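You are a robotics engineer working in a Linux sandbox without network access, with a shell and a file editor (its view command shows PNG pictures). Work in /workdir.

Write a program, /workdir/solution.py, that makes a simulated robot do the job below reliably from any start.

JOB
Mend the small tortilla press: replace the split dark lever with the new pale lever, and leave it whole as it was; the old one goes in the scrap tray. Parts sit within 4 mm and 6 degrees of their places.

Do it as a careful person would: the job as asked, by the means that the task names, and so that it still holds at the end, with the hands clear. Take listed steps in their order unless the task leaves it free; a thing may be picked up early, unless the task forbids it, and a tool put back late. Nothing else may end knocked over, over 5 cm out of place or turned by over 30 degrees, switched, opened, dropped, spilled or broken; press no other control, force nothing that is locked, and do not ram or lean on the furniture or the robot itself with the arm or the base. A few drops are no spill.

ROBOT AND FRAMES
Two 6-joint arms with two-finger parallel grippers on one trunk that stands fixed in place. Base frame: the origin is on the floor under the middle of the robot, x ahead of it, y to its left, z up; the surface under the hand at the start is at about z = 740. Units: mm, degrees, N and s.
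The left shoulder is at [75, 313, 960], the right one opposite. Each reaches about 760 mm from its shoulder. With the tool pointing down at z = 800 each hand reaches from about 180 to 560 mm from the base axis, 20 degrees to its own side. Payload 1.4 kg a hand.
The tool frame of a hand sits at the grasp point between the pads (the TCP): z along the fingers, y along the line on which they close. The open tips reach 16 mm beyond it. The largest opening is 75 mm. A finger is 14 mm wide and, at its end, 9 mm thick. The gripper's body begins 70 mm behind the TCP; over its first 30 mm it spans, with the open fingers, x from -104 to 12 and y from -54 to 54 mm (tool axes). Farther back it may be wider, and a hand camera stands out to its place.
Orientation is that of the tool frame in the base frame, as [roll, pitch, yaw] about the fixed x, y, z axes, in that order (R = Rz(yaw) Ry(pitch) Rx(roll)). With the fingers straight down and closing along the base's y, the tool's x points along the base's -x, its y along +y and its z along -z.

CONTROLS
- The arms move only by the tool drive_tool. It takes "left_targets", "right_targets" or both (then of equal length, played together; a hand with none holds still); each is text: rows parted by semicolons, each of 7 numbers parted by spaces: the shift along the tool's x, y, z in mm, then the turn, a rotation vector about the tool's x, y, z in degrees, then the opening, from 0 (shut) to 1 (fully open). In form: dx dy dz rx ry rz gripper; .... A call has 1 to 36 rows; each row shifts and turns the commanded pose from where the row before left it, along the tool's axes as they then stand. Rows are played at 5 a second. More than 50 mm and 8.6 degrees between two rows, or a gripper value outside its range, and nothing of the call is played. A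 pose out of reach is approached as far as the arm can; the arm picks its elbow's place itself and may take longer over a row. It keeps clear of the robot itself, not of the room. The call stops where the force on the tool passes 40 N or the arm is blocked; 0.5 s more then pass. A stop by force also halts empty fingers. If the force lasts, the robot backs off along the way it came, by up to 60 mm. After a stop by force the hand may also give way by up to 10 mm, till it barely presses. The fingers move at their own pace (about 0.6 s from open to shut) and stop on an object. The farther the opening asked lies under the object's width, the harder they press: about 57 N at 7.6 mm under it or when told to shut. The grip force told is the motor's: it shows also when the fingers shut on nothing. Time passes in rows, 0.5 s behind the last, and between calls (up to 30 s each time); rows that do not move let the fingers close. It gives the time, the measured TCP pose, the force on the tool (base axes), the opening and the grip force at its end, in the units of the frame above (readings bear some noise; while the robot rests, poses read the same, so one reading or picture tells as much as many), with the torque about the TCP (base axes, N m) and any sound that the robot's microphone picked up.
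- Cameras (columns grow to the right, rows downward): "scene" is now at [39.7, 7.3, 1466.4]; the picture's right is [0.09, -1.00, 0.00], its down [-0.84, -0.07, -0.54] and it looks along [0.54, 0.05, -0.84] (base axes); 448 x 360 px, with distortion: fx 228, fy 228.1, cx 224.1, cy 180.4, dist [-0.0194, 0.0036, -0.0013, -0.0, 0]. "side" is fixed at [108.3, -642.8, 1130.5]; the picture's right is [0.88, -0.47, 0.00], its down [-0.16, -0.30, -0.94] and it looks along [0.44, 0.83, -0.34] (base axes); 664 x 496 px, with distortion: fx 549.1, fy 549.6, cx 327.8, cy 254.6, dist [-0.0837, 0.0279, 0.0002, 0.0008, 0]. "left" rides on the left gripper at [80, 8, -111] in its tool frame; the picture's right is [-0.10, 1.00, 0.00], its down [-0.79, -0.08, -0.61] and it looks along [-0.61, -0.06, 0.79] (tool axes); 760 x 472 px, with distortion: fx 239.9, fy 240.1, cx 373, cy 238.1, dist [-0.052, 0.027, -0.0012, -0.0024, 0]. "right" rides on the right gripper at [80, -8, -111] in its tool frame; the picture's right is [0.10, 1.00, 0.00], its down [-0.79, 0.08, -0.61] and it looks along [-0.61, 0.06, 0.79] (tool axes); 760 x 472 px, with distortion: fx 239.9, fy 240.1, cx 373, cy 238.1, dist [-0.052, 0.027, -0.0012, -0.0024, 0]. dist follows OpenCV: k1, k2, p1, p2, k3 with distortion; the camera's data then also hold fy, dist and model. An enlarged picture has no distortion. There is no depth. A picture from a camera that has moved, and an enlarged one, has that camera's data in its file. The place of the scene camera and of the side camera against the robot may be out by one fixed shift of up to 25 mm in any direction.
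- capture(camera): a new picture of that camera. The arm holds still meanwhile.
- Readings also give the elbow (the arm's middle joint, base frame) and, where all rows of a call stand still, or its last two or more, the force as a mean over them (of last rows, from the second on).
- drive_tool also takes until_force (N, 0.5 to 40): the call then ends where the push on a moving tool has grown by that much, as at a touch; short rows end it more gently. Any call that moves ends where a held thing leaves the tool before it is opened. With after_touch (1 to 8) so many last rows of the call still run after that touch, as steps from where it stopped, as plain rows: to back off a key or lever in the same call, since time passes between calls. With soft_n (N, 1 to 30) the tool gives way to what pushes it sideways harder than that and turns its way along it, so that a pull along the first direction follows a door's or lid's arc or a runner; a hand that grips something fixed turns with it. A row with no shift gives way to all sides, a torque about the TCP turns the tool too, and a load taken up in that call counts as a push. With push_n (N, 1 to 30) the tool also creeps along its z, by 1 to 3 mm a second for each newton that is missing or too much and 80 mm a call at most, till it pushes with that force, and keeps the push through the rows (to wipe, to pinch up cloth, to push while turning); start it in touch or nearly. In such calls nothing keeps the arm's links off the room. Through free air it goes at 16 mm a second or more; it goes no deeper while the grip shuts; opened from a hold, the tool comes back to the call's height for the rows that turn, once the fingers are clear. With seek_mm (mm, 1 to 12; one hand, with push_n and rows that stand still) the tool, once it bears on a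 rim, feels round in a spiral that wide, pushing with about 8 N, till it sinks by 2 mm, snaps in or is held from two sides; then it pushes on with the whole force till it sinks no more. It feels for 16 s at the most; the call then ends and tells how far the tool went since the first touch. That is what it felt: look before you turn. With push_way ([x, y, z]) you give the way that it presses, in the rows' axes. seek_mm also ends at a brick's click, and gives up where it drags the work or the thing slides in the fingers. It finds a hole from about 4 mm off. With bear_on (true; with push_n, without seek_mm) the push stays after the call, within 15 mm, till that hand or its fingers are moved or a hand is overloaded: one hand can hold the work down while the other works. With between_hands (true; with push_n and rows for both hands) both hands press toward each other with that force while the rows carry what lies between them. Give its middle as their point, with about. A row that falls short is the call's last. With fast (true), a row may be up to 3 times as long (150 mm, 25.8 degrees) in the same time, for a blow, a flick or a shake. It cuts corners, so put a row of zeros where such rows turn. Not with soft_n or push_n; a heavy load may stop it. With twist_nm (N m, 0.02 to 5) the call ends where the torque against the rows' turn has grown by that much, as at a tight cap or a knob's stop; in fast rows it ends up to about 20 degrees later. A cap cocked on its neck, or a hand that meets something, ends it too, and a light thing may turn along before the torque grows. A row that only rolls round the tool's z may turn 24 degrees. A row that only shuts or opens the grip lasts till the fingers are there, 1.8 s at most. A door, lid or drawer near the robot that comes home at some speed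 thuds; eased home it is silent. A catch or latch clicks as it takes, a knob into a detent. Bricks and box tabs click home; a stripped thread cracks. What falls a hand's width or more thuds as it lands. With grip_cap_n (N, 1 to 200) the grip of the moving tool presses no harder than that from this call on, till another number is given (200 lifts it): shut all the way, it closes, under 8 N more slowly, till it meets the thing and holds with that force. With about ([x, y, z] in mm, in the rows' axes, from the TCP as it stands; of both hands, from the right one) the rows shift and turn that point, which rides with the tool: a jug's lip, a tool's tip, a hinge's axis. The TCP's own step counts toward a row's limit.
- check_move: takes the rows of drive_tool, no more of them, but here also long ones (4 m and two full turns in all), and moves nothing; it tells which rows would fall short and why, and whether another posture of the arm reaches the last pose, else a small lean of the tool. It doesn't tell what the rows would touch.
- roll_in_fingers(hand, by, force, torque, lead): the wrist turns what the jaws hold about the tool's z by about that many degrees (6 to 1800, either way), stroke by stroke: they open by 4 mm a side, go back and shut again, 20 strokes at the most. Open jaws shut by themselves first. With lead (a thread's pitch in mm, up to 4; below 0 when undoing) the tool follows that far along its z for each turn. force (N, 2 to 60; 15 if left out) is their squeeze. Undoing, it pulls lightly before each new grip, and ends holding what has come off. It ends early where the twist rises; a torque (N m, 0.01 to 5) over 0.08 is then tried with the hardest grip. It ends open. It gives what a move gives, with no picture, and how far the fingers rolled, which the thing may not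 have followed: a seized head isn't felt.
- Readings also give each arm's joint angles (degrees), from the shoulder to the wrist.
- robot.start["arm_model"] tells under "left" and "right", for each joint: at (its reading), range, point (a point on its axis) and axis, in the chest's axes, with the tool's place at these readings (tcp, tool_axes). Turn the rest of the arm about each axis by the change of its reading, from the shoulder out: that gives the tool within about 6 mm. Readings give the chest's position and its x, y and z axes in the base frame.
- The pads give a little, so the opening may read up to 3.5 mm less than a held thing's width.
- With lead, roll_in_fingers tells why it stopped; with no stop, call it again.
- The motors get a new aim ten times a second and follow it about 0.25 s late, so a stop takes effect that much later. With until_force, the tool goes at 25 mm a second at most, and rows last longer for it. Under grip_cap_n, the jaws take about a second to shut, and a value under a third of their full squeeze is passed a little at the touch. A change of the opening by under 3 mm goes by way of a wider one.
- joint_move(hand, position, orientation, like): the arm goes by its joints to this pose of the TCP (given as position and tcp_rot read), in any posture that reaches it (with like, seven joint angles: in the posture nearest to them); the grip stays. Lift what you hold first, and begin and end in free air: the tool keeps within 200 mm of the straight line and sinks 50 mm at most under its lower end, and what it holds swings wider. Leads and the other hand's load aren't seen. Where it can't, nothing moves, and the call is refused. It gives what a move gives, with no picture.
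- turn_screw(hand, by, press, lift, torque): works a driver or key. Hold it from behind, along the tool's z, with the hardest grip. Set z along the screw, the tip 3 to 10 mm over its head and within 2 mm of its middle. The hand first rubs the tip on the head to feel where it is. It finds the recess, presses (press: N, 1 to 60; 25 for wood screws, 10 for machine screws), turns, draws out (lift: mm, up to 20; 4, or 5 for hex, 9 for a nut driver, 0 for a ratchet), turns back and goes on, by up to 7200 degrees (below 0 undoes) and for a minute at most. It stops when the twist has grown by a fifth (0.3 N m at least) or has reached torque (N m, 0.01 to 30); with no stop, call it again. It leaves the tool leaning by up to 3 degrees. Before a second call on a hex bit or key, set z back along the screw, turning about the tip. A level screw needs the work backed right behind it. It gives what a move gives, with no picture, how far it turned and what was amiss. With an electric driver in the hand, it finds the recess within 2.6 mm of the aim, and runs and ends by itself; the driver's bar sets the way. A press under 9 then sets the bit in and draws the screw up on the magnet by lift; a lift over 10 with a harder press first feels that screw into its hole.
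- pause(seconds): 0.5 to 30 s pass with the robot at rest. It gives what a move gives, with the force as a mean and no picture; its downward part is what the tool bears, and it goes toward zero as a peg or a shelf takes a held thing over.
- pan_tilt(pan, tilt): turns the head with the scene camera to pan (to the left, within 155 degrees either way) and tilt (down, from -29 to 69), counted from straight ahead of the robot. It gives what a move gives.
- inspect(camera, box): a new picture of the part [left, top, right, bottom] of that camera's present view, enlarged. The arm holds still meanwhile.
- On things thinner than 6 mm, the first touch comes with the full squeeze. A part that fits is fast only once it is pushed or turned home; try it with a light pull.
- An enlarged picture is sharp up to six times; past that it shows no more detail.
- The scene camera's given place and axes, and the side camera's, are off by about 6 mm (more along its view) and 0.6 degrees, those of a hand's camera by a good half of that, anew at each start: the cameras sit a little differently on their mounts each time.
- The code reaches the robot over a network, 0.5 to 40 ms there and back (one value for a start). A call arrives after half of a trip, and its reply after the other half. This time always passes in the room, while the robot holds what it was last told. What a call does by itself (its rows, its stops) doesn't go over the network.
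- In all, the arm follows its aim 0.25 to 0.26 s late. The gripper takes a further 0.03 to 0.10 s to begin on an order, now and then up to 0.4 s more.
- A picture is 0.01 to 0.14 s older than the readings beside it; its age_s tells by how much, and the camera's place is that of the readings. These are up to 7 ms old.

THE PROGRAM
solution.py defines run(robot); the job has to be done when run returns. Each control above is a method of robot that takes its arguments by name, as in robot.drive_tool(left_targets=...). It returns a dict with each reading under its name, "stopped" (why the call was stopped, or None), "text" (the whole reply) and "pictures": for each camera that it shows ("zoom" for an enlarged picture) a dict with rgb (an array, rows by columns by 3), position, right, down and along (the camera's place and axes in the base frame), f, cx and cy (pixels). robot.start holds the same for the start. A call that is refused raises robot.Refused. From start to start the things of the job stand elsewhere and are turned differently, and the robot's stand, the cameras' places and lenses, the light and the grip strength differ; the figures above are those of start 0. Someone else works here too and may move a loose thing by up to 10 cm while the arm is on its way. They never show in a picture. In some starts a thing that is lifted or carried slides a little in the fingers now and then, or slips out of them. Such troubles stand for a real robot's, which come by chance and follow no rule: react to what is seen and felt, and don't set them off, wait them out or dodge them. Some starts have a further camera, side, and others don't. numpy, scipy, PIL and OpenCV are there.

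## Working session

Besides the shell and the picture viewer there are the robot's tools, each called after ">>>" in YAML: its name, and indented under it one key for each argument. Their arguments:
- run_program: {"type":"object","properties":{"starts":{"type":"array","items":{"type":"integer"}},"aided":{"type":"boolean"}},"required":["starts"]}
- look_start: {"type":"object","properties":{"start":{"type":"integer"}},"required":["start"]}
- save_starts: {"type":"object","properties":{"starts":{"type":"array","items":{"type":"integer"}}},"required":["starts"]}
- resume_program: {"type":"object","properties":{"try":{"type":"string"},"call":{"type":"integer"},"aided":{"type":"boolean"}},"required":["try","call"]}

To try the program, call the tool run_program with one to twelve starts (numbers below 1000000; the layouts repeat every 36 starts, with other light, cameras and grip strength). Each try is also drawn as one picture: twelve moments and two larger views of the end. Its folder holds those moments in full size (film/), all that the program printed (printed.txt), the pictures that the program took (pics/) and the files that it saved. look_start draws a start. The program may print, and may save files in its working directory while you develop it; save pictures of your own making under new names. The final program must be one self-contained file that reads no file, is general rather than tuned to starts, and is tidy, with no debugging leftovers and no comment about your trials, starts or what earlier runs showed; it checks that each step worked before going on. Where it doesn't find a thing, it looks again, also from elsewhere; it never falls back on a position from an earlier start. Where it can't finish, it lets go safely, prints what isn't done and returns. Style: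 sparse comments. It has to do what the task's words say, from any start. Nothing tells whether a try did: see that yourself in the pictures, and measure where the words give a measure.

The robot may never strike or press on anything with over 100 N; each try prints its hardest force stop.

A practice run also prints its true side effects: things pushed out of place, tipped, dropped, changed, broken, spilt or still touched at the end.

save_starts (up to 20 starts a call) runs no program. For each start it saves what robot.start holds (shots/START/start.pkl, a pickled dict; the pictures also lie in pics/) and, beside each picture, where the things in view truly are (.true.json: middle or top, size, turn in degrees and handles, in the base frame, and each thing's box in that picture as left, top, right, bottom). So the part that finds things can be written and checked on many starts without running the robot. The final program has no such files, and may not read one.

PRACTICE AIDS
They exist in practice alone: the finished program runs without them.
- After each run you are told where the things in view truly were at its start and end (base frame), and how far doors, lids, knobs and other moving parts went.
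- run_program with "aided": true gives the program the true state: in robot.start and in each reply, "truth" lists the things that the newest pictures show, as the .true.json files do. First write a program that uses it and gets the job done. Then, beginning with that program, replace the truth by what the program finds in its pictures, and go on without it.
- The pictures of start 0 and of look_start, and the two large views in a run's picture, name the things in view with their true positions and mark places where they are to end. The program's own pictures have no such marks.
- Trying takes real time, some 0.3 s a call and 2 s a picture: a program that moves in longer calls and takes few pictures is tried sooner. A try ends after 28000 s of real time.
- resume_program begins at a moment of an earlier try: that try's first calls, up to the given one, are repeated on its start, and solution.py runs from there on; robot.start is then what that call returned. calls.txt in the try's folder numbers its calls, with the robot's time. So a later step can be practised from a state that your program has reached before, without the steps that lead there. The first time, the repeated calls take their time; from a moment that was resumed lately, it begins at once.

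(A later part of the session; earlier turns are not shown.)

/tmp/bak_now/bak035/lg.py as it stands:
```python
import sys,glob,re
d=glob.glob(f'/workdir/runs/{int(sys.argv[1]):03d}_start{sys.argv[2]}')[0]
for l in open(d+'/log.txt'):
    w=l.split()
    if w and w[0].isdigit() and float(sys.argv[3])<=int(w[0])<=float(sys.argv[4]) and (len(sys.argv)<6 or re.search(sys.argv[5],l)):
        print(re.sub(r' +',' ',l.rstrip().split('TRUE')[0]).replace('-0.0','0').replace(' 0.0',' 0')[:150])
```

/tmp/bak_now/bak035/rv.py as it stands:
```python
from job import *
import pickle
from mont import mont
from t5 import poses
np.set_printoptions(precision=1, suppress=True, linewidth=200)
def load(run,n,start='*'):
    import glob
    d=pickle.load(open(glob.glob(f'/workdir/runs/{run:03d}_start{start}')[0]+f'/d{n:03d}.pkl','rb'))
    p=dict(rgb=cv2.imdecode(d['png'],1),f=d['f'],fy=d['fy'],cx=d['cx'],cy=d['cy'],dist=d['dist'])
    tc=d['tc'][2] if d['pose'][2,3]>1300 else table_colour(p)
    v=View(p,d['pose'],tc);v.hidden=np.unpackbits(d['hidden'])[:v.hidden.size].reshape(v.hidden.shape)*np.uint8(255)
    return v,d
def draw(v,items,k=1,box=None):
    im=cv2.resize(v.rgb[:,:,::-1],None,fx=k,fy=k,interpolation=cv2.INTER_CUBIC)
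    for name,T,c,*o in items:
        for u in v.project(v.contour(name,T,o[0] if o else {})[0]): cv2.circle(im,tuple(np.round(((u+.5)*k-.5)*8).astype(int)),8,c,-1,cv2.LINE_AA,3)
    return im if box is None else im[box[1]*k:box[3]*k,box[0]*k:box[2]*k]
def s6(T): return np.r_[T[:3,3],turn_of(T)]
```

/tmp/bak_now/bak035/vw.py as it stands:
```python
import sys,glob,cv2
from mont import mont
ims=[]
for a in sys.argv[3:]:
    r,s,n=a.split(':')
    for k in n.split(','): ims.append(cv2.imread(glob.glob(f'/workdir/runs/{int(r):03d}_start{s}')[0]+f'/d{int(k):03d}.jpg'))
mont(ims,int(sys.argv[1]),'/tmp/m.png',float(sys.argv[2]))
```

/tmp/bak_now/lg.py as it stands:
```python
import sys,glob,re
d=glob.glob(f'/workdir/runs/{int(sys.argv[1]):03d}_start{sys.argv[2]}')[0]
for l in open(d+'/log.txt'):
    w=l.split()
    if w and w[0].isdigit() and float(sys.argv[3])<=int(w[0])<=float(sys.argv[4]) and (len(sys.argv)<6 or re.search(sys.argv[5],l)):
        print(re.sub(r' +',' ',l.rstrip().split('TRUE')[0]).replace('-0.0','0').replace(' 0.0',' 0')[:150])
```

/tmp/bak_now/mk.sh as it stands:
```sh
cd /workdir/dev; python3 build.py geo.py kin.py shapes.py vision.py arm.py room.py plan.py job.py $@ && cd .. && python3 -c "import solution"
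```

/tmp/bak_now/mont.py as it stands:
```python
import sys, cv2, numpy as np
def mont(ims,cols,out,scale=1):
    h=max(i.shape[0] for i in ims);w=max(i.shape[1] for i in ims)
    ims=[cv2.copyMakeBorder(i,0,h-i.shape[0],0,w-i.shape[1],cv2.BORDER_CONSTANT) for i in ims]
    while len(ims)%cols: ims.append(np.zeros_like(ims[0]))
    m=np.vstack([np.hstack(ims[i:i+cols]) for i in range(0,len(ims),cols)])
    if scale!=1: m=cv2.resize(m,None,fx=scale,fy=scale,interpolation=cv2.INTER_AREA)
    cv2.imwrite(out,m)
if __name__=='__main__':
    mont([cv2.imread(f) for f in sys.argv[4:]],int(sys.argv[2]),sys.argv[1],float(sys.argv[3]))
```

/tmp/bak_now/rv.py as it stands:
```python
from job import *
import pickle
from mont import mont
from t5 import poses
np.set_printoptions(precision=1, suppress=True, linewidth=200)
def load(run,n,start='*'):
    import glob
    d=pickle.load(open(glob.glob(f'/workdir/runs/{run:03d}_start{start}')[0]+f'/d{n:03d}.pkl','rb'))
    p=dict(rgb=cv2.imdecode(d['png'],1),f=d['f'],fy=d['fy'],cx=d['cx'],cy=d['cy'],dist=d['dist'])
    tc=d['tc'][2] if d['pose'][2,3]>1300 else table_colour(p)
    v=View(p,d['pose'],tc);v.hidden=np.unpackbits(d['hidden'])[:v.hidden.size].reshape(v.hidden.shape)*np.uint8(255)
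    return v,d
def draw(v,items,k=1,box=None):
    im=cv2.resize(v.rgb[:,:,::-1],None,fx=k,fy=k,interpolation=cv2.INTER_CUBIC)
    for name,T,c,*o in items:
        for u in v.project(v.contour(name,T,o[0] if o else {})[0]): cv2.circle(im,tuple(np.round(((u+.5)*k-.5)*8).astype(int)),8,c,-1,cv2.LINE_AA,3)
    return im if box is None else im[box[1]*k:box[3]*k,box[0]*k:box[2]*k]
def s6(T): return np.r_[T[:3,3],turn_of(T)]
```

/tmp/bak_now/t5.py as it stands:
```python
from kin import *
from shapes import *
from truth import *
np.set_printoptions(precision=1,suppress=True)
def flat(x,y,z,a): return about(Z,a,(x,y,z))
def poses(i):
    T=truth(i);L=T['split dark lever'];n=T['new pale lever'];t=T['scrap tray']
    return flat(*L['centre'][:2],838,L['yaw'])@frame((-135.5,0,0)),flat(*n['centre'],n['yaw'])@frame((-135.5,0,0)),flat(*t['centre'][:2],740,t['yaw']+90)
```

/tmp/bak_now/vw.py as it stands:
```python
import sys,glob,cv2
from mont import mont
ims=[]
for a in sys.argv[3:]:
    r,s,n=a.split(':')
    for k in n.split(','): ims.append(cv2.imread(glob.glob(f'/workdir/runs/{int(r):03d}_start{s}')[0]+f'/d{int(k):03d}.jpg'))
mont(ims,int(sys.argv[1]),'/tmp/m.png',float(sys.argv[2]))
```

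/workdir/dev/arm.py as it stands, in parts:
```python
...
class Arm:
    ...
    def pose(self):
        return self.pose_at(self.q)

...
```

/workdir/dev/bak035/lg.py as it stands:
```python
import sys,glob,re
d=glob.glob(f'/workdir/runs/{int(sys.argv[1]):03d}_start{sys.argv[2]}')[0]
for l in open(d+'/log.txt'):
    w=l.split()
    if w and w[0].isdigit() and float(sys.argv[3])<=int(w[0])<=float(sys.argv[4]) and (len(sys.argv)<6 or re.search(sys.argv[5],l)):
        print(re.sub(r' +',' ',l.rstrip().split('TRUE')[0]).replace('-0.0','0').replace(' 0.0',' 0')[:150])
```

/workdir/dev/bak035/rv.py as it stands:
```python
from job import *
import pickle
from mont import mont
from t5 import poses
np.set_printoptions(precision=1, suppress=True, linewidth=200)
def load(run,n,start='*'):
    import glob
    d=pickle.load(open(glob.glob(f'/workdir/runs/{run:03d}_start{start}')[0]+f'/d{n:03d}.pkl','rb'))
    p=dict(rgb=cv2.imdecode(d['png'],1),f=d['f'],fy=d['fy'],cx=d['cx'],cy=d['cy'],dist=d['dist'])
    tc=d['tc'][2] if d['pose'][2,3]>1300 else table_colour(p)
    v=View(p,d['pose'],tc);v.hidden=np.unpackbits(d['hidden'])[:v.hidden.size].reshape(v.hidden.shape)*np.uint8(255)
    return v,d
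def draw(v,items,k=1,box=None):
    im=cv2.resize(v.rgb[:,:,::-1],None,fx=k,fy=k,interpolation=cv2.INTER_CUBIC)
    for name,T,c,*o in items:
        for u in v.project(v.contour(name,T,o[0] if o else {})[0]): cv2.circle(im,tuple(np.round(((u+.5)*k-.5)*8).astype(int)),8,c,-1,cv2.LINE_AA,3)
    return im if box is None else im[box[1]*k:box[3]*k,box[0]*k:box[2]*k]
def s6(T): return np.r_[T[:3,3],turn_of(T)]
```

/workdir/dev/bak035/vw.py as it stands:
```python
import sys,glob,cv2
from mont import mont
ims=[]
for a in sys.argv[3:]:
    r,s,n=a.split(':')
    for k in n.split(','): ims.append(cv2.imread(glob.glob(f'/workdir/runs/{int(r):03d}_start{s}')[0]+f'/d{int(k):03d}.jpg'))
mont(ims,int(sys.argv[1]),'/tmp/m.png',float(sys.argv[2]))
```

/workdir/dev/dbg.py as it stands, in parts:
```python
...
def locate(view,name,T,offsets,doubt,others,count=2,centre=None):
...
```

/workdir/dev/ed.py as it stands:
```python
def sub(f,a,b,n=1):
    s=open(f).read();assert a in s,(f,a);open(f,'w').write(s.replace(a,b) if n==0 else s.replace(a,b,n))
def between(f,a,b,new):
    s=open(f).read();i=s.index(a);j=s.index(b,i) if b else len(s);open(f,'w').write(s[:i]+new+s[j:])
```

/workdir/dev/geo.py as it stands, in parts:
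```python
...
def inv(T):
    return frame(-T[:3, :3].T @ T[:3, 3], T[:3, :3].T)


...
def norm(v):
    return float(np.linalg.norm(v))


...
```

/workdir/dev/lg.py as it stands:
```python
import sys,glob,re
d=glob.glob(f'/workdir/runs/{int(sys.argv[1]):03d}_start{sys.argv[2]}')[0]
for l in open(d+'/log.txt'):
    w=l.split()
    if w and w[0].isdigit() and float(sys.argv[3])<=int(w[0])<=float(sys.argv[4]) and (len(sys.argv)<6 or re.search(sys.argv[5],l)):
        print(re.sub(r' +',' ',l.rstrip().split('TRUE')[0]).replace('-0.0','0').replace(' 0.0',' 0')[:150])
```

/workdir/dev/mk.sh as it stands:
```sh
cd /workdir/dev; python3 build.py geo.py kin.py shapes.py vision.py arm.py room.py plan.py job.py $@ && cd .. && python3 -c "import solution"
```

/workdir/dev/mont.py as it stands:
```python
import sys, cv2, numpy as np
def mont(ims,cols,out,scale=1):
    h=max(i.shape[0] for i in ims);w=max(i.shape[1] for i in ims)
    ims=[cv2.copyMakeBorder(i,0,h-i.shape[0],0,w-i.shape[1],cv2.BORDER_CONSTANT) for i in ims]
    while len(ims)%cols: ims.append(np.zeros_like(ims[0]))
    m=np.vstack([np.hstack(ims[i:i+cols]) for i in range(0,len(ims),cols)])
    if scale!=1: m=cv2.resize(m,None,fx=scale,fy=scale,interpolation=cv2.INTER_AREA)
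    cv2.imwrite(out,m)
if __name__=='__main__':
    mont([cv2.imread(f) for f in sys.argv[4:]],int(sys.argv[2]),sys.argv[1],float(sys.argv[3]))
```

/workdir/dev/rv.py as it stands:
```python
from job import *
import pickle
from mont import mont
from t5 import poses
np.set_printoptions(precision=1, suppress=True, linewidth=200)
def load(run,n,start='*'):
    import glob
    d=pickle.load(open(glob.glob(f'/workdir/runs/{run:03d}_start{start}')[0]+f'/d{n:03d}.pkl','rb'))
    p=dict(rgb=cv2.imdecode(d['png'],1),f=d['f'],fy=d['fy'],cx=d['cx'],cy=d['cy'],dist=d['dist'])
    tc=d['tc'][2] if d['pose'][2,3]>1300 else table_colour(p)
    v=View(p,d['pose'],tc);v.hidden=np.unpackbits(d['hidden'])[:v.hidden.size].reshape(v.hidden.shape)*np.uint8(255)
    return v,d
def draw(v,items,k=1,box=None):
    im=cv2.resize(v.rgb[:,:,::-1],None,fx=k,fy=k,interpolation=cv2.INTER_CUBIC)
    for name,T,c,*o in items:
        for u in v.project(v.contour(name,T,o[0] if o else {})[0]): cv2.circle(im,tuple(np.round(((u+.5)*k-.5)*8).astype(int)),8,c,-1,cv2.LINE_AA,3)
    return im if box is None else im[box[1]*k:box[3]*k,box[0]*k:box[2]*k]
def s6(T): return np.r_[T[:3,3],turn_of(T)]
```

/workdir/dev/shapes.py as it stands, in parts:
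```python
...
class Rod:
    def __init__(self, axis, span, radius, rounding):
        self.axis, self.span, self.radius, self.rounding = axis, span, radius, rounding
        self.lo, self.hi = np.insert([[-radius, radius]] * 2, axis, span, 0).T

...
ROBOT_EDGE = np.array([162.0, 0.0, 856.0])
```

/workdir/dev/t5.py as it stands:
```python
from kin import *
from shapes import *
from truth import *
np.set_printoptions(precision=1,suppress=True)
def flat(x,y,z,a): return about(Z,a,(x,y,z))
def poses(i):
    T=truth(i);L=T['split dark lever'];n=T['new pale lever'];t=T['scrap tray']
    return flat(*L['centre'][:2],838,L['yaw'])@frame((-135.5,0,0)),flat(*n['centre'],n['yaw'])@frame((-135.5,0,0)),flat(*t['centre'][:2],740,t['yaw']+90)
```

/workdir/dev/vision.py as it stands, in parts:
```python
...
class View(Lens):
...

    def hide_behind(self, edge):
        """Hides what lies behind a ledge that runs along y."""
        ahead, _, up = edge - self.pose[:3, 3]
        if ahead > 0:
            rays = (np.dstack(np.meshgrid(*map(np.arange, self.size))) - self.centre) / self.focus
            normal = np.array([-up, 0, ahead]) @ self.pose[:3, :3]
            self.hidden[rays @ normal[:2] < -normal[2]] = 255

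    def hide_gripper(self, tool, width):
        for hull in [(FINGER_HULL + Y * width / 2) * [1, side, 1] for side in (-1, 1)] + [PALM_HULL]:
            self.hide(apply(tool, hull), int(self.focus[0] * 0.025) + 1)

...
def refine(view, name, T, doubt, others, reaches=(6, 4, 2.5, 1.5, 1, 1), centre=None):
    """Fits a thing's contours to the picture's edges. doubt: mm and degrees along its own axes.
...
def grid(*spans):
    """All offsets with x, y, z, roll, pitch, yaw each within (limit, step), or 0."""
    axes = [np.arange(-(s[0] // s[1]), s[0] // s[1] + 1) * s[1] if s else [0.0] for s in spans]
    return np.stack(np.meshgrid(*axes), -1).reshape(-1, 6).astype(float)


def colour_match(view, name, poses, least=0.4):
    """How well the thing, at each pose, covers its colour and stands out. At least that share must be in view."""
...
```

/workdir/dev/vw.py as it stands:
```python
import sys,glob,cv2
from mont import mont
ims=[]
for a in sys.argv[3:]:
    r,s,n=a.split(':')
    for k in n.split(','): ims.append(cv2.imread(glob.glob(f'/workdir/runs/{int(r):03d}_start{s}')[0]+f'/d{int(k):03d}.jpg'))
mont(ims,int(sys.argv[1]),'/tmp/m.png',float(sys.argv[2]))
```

>>> run_program:
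  starts: [96,105,106,107]
  aided: true

```text
start 96: the program ran to its end; ended at 541 s after 309 calls; force stops 0; side effects: none; picture: runs/039_start96/film.png
truly, at the start (base frame, mm): small tortilla press middle [558.0, 182.0, 798.0], turned -101.0 degrees; new pale lever middle [506.0, -64.0, 754.0], turned 170.0 degrees; red-knobbed pivot pin middle [573.0, 301.0, 838.0], turned -101.0 degrees; split dark lever middle [555.0, 167.0, 838.0], turned -101.0 degrees; mend tray top [512.0, -200.0, 744.0], turned -90.0 degrees; scrap tray middle [512.0, -200.0, 757.0], turned -90.0 degrees; small tortilla press lid middle [558.0, 190.0, 797.0], turned to -0.0 degrees (shut 0.0, open 105.0)
truly, at the end (base frame, mm): small tortilla press middle [536.0, 187.0, 798.0], turned -101.0 degrees; new pale lever middle [534.0, 171.0, 838.0], turned -101.0 degrees; red-knobbed pivot pin middle [551.0, 306.0, 838.0], turned -101.0 degrees; split dark lever middle [515.0, -199.0, 758.0], turned -180.0 degrees; mend tray top [512.0, -200.0, 744.0], turned -90.0 degrees; scrap tray middle [512.0, -200.0, 757.0], turned -90.0 degrees
truly, parts that move: small tortilla press lid turns from 0 (shut) to 105 (open) degrees: -0 at the start, -0 to 1.3 on the way, -0 at the end
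DROP over tray
t211 scrap Setback: drop.
Done: the pale lever is pinned in the press and the dark one lies in the scrap tray.

start 105: the program ran to its end; ended at 457 s after 253 calls; force stops 0; side effects: none; picture: runs/039_start105/film.png
truly, at the start (base frame, mm): small tortilla press middle [405.0, 92.0, 798.0], turned -62.0 degrees; new pale lever middle [464.0, -123.0, 754.0], turned -2.0 degrees; red-knobbed pivot pin middle [341.0, 194.0, 838.0], turned -62.0 degrees; split dark lever middle [412.0, 78.0, 838.0], turned -62.0 degrees; mend tray top [412.0, -250.0, 744.0], turned -90.0 degrees; small tortilla press lid middle [399.0, 98.0, 797.0], turned to -0.0 degrees (shut 0.0, open 105.0); scrap tray middle [412.0, -250.0, 757.0], turned -90.0 degrees
truly, at the end (base frame, mm): small tortilla press middle [405.0, 92.0, 798.0], turned -62.0 degrees; new pale lever middle [411.0, 78.0, 838.0], turned -63.0 degrees; red-knobbed pivot pin middle [342.0, 194.0, 838.0], turned -62.0 degrees; split dark lever middle [409.0, -250.0, 758.0], turned -180.0 degrees; mend tray top [412.0, -250.0, 744.0], turned -90.0 degrees; scrap tray middle [412.0, -250.0, 757.0], turned -90.0 degrees; small tortilla press lid middle [400.0, 98.0, 797.0], turned to -0.0 degrees (shut 0.0, open 105.0)
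truly, parts that move: small tortilla press lid turns from 0 (shut) to 105 (open) degrees: -0 at the start, -0 to -0 on the way, -0 at the end
DROP over tray
t188 scrap Setback: drop.
Done: the pale lever is pinned in the press and the dark one lies in the scrap tray.

start 106: the program ran to its end; ended at 486 s after 260 calls; force stops 0; side effects: none; picture: runs/039_start106/film.png
truly, at the start (base frame, mm): small tortilla press middle [430.0, 34.0, 798.0], turned -87.0 degrees; new pale lever middle [392.0, -198.0, 754.0], turned 0.0 degrees; red-knobbed pivot pin middle [415.0, 153.0, 838.0], turned -87.0 degrees; split dark lever middle [431.0, 18.0, 838.0], turned -87.0 degrees; mend tray top [412.0, -300.0, 744.0], turned -90.0 degrees; scrap tray middle [412.0, -300.0, 757.0], turned -90.0 degrees; small tortilla press lid middle [428.0, 42.0, 797.0], turned to -0.0 degrees (shut 0.0, open 105.0)
truly, at the end (base frame, mm): small tortilla press middle [430.0, 34.0, 798.0], turned -87.0 degrees; new pale lever middle [432.0, 18.0, 838.0], turned -87.0 degrees; red-knobbed pivot pin middle [416.0, 153.0, 838.0], turned -87.0 degrees; split dark lever middle [411.0, -296.0, 758.0], turned 175.0 degrees; mend tray top [412.0, -298.0, 744.0], turned -91.0 degrees; scrap tray middle [412.0, -298.0, 757.0], turned -91.0 degrees
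truly, parts that move: small tortilla press lid turns from 0 (shut) to 105 (open) degrees: -0 at the start, -0 to -0 on the way, -0 at the end
DROP over tray
t151 scrap Setback: drop.
t242 grasp Setback: the pale lever isn't where it was.
Done: the pale lever is pinned in the press and the dark one lies in the scrap tray.

start 107: the program ran to its end; ended at 641 s after 379 calls; force stops 0; side effects: none; picture: runs/039_start107/film.png
truly, at the start (base frame, mm): small tortilla press middle [357.0, 62.0, 798.0], turned -83.0 degrees; new pale lever middle [351.0, -132.0, 754.0], turned -5.0 degrees; red-knobbed pivot pin middle [334.0, 180.0, 838.0], turned -83.0 degrees; split dark lever middle [359.0, 47.0, 838.0], turned -83.0 degrees; mend tray top [362.0, -250.0, 744.0], turned -90.0 degrees; small tortilla press lid middle [354.0, 70.0, 797.0], turned to -0.0 degrees (shut 0.0, open 105.0); scrap tray middle [362.0, -250.0, 757.0], turned -90.0 degrees; leaflet middle [694.0, 48.0, 873.0], turned -85.0 degrees
truly, at the end (base frame, mm): small tortilla press middle [357.0, 62.0, 798.0], turned -83.0 degrees; new pale lever middle [359.0, 47.0, 838.0], turned -83.0 degrees; red-knobbed pivot pin middle [334.0, 180.0, 838.0], turned -83.0 degrees; split dark lever middle [358.0, -250.0, 758.0], turned 180.0 degrees; mend tray top [362.0, -250.0, 744.0], turned -90.0 degrees; scrap tray middle [362.0, -250.0, 757.0], turned -90.0 degrees
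truly, parts that move: small tortilla press lid turns from 0 (shut) to 105 (open) degrees: -0 at the start, -0 to -0 on the way, -0 at the end
DROP over tray
t158 scrap Setback: drop.
t463 slide_pin Setback: the pin takes the press along.
t505 grasp_knob Setback: the press isn't where it was.
Done: the pale lever is pinned in the press and the dark one lies in the scrap tray.
```

```bash
cd /workdir/dev; python3 lg.py 39 107 340 641 '!!|fork|slide_pin|fingers 0|bring|align|seat|hold|press q|drive' | cut -c1-130; grep -h "fork" ../runs/039_start107/log.txt | tail -8 | cut -c1-150
```

```text
 350 174 hold [63.8 0.2 8.8] pitch 23.0 w 27.3 on press 0.9 0.5 1.4 -0.1 0 0
 350 174 #38 press q0.73 c0.74 d -1.3 -0.3 -0.6 0.1 0.1 -0.3
 360 184 hold [63.8 0.2 8.8] pitch 23.1 w 27.3 on press 1.3 0.6 2.1 -0.2 0.1 0
 360 184 #39 press q0.74 c0.73 d -0.2 -0.2 -0.3 -0.1 0 -0.1
 371 194 hold [63.7 0.3 8.8] pitch 23.0 w 27.3 on press 1.7 0.9 2.0 -0.1 0 0
 371 194 #40 press q0.72 c0.72 d 0.3 0.2 -0.1 0 0 0
 380 203 hold [63.8 0.2 8.7] pitch 23.0 w 27.3 on press 1.0 0.4 2.0 -0.1 0 -0.1
 380 203 #41 press q0.75 c0.72 d -0.2 -0.3 -0.1 0 0.1 0
 380 203 bring
 389 209 #42 press q0.67 c0.83 d 0 -0.8 1.1 0 -0.1 0.1
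 389 209 fork out 55.2 new 1.4 
 389 209 align
 393 212 #43 press q0.63 c0.65 d 0 1.3 -1.6 -0.2 0.2 0.1
 397 215 #44 press q0.77 c0.67 d 2.4 -1.5 0.8 0.1 -0.1 0.2
 405 221 fingers 0 27.2 52.3
 419 233 #45 press q0.68 c0.80 d -1.6 0 0.7 0.1 -0.1 -0.2
 419 233 fork out 55.2 new -0.1 
 419 233 drive_pin
 419 233 slide_pin [np.float64(55.17060697387795), 42, 30, 20, 12]
 427 236 #46 press q0.67 c0.63 d 0.8 3.9 1.6 0.3 -0.3 0.2
 431 240 #47 press q0.61 c0.46 d 2.4 5.5 1.8 -0.7 0.8 -1.8
 436 245 #48 press q0.77 c0.57 d -1.3 -5.6 -3.1 0.4 -0.8 1.4
 440 249 #49 press q0.62 c0.48 d 1.9 1.9 3.0 -0.2 0.7 -0.8
 443 250 fingers 0 22.4 20.6
 450 256 #50 press q0.77 c0.66 d -2.8 -3.6 -1.9 0.2 -0.2 1.3
 457 262 #51 press q0.76 c0.66 d -3.5 -2.9 -1.8 0.3 -0.1 1.3
 464 268 #52 press q0.75 c0.63 d -3.6 -3.2 -2.1 0.4 0 1.4
 464 268 !! slide_pin Trouble('the pin takes the press along')
 491 280 #55 press q0.71 c0.66 d -0.9 -3.4 -5.5 0.2 -0.2 0.4
 491 280 fork out 31.4 new 0 
 491 280 drive_pin
 491 280 slide_pin [np.float64(31.36525065876077), 20, 12]
 499 283 #56 press q0.74 c0.53 d 2.4 3.6 2.8 0.3 -0.3 0.3
 506 288 #57 press q0.54 c0.54 d 0.6 0.2 -1.0 0 -0.2 -0.4
 506 288 !! grasp_knob Trouble("the press isn't where it was")
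 534 300 #60 press q0.67 c0.71 d -0.9 -3.3 -2.1 -0.3 0.3 0.2
 534 300 fork out 32.3 new -0.2 
 534 300 drive_pin
 534 300 slide_pin [np.float64(32.26147772998014), 20, 12]
 542 303 #61 press q0.76 c0.69 d 2.6 2.9 3.3 0.4 -0.3 0.3
 548 309 #62 press q0.75 c0.56 d -0.2 -0.3 0.1 -0.1 0.1 0.1
 552 310 fingers 0 22.4 19.9
 555 313 #63 press q0.75 c0.63 d -0.1 -0.3 -0.2 0 -0.1 0
 558 316 #64 press q0.74 c0.63 d -0.6 0 -0.7 0.1 0.1 -0.1
 564 322 #65 press q0.75 c0.62 d -2.0 0.2 -0.7 0.1 0.3 0.2
 570 328 #66 press q0.76 c0.62 d 0.3 -1.0 -0.7 0 0 -0.1
 577 334 #67 press q0.74 c0.62 d -2.2 0.5 -0.4 0.1 0.2 0.2
 581 338 #68 press q0.75 c0.63 d 0 -0.4 -0.7 0 0 -0.2
 586 343 #69 press q0.73 c0.64 d -0.9 0.4 -0.1 0.2 0.2 0
 596 349 #70 press q0.67 c0.76 d -2.4 -2.7 -1.3 -0.4 0.2 -0.4
 596 349 fork out 14.4 new -0.4 
 596 349 drive_pin
 596 349 slide_pin [np.float64(14.427004007030334), 10, -2]
 602 352 #71 press q0.75 c0.66 d 3.7 2.9 2.9 0.5 -0.5 0.2
 605 355 #72 press q0.71 c0.69 d -0.5 -1.0 -0.2 -0.1 0.2 0.1
 609 356 fingers 0 22.4 19.9
 611 359 #73 press q0.72 c0.79 d -1.0 0 -0.4 0 0.1 0.1
 614 363 #74 press q0.72 c0.77 d -0.4 0.4 -0.1 0 0.1 0
 620 368 #75 press q0.71 c0.74 d -0.8 0.7 0.4 0.1 0.2 0
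 630 374 #76 press q0.66 c0.79 d -2.7 -2.7 -1.5 -0.4 0.1 -0.2
 630 374 fork out 1.2 new -0.7 
  113  51   fork out 55.1 old -0.6 TRUE pin [-53.3  -3. ]
  197  86   fork out 54.9 TRUE pin [-54.3  -3. ]
  389 209   fork out 55.2 new 1.4 TRUE pin [-54.3  -3. ] new 1.6
  419 233   fork out 55.2 new -0.1 TRUE pin [-54.3  -3. ] new 0.6
  491 280   fork out 31.4 new -0.0 TRUE pin [-33.2  -1. ] new -0.4
  534 300   fork out 32.3 new -0.2 TRUE pin [-33.2  -1. ] new -0.4
  596 349   fork out 14.4 new -0.4 TRUE pin [-15.1   0. ] new -0.4
  630 374   fork out 1.2 new -0.7 TRUE pin [0.1 0. ] new -0.4
```

```bash
cd /workdir/dev; python3 vw.py 2 0.9 39:107:47,48,49,57
```

```text
(no output)
```

View /tmp/m.png

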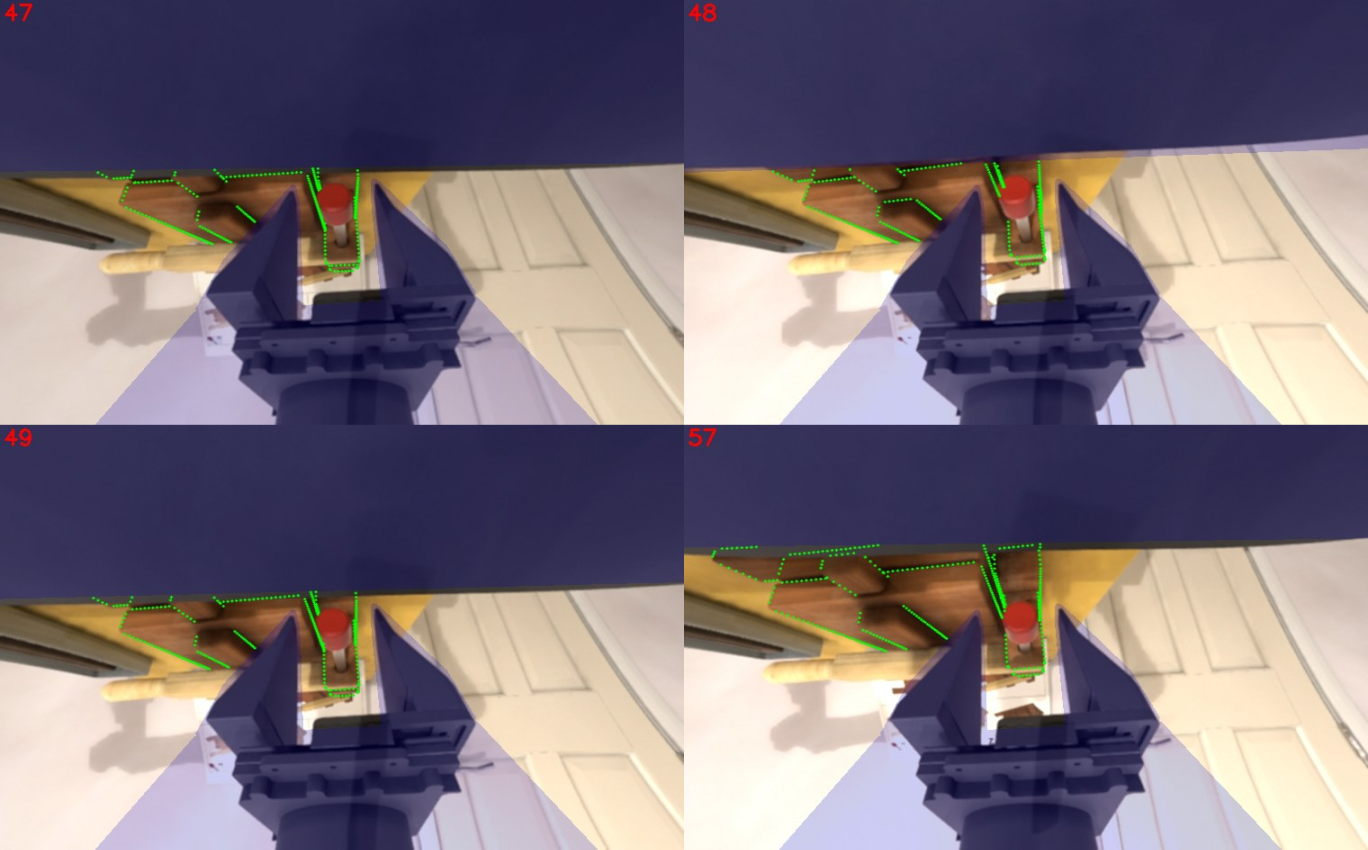

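```bash
cd /workdir/dev; cat > t39.py <<'E'
from rv import *
import glob,sys
for run,start in [(39,107),(39,106),(36,72),(36,77)]:
    res=[]
    for f in sorted(glob.glob(f'/workdir/runs/{run:03d}_start{start}/d*.pkl')):
        n=int(f[-7:-4]);v,d=load(run,n,start)
        if d['name']!='press' or v.pose[2,3]>1300 or n<11: continue
        T,o=d['T'],d['others'];doubt=[12,12,8,2,2,3]
        R,q=locate(v,'press',T,grid((24,2),(15,3),(7,7),0,0,(3,1.5)),doubt,o,3)
        N,qn=refine(v,'press',T,doubt,o,(2.5,1.5,1.5,1,1,1))
        A,qa=refine(v,'press',R,doubt,o,(2.5,1.5,1,1))
        c=colour_match(v,'press',np.array([R,N,A]));dn=norm((R-N)[:3,3]);da=norm((R-A)[:3,3])
        res.append((q,qn,qa))
        if (qn+c[1]>q+c[0]+0.03 and dn>1) or (qa+c[2]>q+c[0]+0.03 and da>1): print(run,start,n,'q %.2f n %.2f a %.2f'%(q,qn,qa),(c*100).round(),'dn %.1f da %.1f'%(dn,da))
    print(run,start,len(res),(np.mean(res,0)*100).round())
E
time python3 t39.py
```

```text
39 107 35 [71. 63. 71.]
39 106 19 [79. 77. 79.]
36 72 16 [79. 77. 79.]
36 77 18 [74. 73. 74.]
real	1m18.645s
user	1m19.117s
sys	0m7.226s
```

```bash
cd /workdir/dev; cat > t40.py <<'E'
from rv import *
ims=[]
for n in (46,47,48,49,50,56,57,62):
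    v,d=load(39,n,107);h0=v.hidden.copy();out=[]
    T,o=d['T'],d['others'];doubt=[12,12,8,2,2,3]
    for extra in (0,2,4,6):
        v.hidden=h0.copy()
        if extra: v.hide_behind(ROBOT_EDGE+d['at']['robot'][:3,3]+[extra*.7,0,extra*.7])
        R,q=locate(v,'press',T,grid((24,2),(15,3),(7,7),0,0,(3,1.5)),doubt,o,3)
        out.append('q%.2f %s'%(q,(inv(T)@R)[:3,3]))
    print(n,v.pose[:3,3].round(),*out)
print(v.rgb[100:190:6,200], d['at']['robot'][:3,3])
E
python3 t40.py
```

```text
46 [116. 161. 925.] q0.67 [0.8 3.9 1.6] q0.68 [0.8 3.9 1.6] q0.72 [0.8 3.9 1.6] q0.74 [0.8 3.9 1.6]
47 [120. 162. 896.] q0.61 [2.4 5.3 2. ] q0.71 [ 1.1 -2.9 -1.3] q0.75 [ 0.9 -1.8 -1.5] q0.75 [ 1.  -1.8 -1.6]
48 [124. 167. 895.] q0.77 [-1.3 -5.6 -3.1] q0.75 [-1.4 -5.9 -3. ] q0.65 [-0.9  0.7 -4.7] q0.61 [-1.3 10.7  6.5]
49 [120. 163. 897.] q0.62 [2.  1.9 3. ] q0.70 [ 1.1 -5.1  0.5] q0.78 [ 0.9 -1.1 -0.1] q0.74 [ 0.9 -0.6 -0.2]
50 [126. 167. 917.] q0.78 [-3.  -3.7 -2. ] q0.78 [-3.  -3.7 -2. ] q0.76 [-3.1 -3.6 -2.1] q0.78 [-3.1 -3.7 -2.1]
56 [137. 162. 921.] q0.74 [2.4 3.6 2.8] q0.74 [2.4 3.6 2.8] q0.74 [2.4 3.6 2.8] q0.74 [2.4 3.6 2.8]
57 [140. 162. 890.] q0.54 [ 0.6  0.3 -1. ] q0.67 [ 0.5 -0.2 -0.8] q0.77 [ 0.5 -0.2 -0.9] q0.74 [ 0.4 -0.6 -1.1]
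62 [141. 164. 902.] q0.75 [-0.2 -0.3  0.1] q0.75 [-0.2 -0.3  0.1] q0.77 [-0.2 -0.2  0.1] q0.76 [-0.2 -0.2  0.1]
[[ 56  53  53]
 [ 56  52  52]
 [ 55  51  50]
 [ 61  50  42]
 [ 63  41  14]
 [ 54  35  12]
 [ 34  20   6]
 [ 40  22   7]
 [ 62  35  18]
 [ 69  38  17]
 [ 75  41  19]
 [ 88  51  26]
 [109  66  38]
 [106  64  37]
 [104  64  37]] [14.3 13.4 -0.1]
```

```bash
cd /workdir/dev; cat > /tmp/p.py <<'E'
from ed import *
between('vision.py','    def hide_behind(self, edge):','    def hide_gripper','''    def hide_behind(self, edge):
        """Hides a grey ledge that runs along y, and what lies behind it."""
        rays = (np.dstack(np.meshgrid(*map(np.arange, self.size))) - self.centre) / self.focus
        grey = cv2.dilate(np.uint8(self.odds["tray"] > 0.5), np.ones((11, 11))) > 0
        for margin, looks_so in ((-1, True), (6, grey)):
            ahead, _, up = edge + margin - self.pose[:3, 3]
            normal = np.array([-up, 0, ahead]) @ self.pose[:3, :3]
            self.hidden[(rays @ normal[:2] < -normal[2]) & looks_so & (ahead > 0)] = 255

''')
sub('shapes.py','np.insert([[-radius, radius]] * 2, axis, span, 0).T','np.insert(np.outer([1.0, 1.0], [-radius, radius]), axis, span, 0).T')
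E
PYTHONPATH=. python3 /tmp/p.py
cat > t40.py <<'E'
from rv import *
ims=[]
for n in (46,47,48,49,50,56,57,62):
    v,d=load(39,n,107);h0=v.hidden.copy();out=[]
    T,o=d['T'],d['others'];doubt=[12,12,8,2,2,3]
    for extra in (0,1):
        v.hidden=h0.copy()
        if extra: v.hide_behind(ROBOT_EDGE+d['at']['robot'][:3,3])
        R,q=locate(v,'press',T,grid((24,2),(15,3),(7,7),0,0,(3,1.5)),doubt,o,3)
        out.append('q%.2f %s'%(q,(inv(T)@R)[:3,3]))
    print(n,v.pose[:3,3].round(),*out)
E
python3 t40.py
```

```text
46 [116. 161. 925.] q0.67 [0.8 3.9 1.6] q0.75 [0.7 3.8 1.7]
47 [120. 162. 896.] q0.61 [2.4 5.3 2. ] q0.75 [ 1.1 -0.7 -1.6]
48 [124. 167. 895.] q0.77 [-1.3 -5.6 -3.1] q0.77 [-1.3 -5.8 -2.8]
49 [120. 163. 897.] q0.62 [2.  1.9 3. ] q0.72 [ 0.9 -0.5 -0.2]
50 [126. 167. 917.] q0.78 [-3.  -3.7 -2. ] q0.78 [-3.  -3.7 -2. ]
56 [137. 162. 921.] q0.74 [2.4 3.6 2.8] q0.74 [2.4 3.6 2.8]
57 [140. 162. 890.] q0.54 [ 0.6  0.3 -1. ] q0.77 [ 0.5 -0.3 -0.9]
62 [141. 164. 902.] q0.75 [-0.2 -0.3  0.1] q0.77 [-0.2 -0.3  0.1]
```

```bash
cd /workdir/dev; sh mk.sh dbg.py
```

```text
(no output)
```

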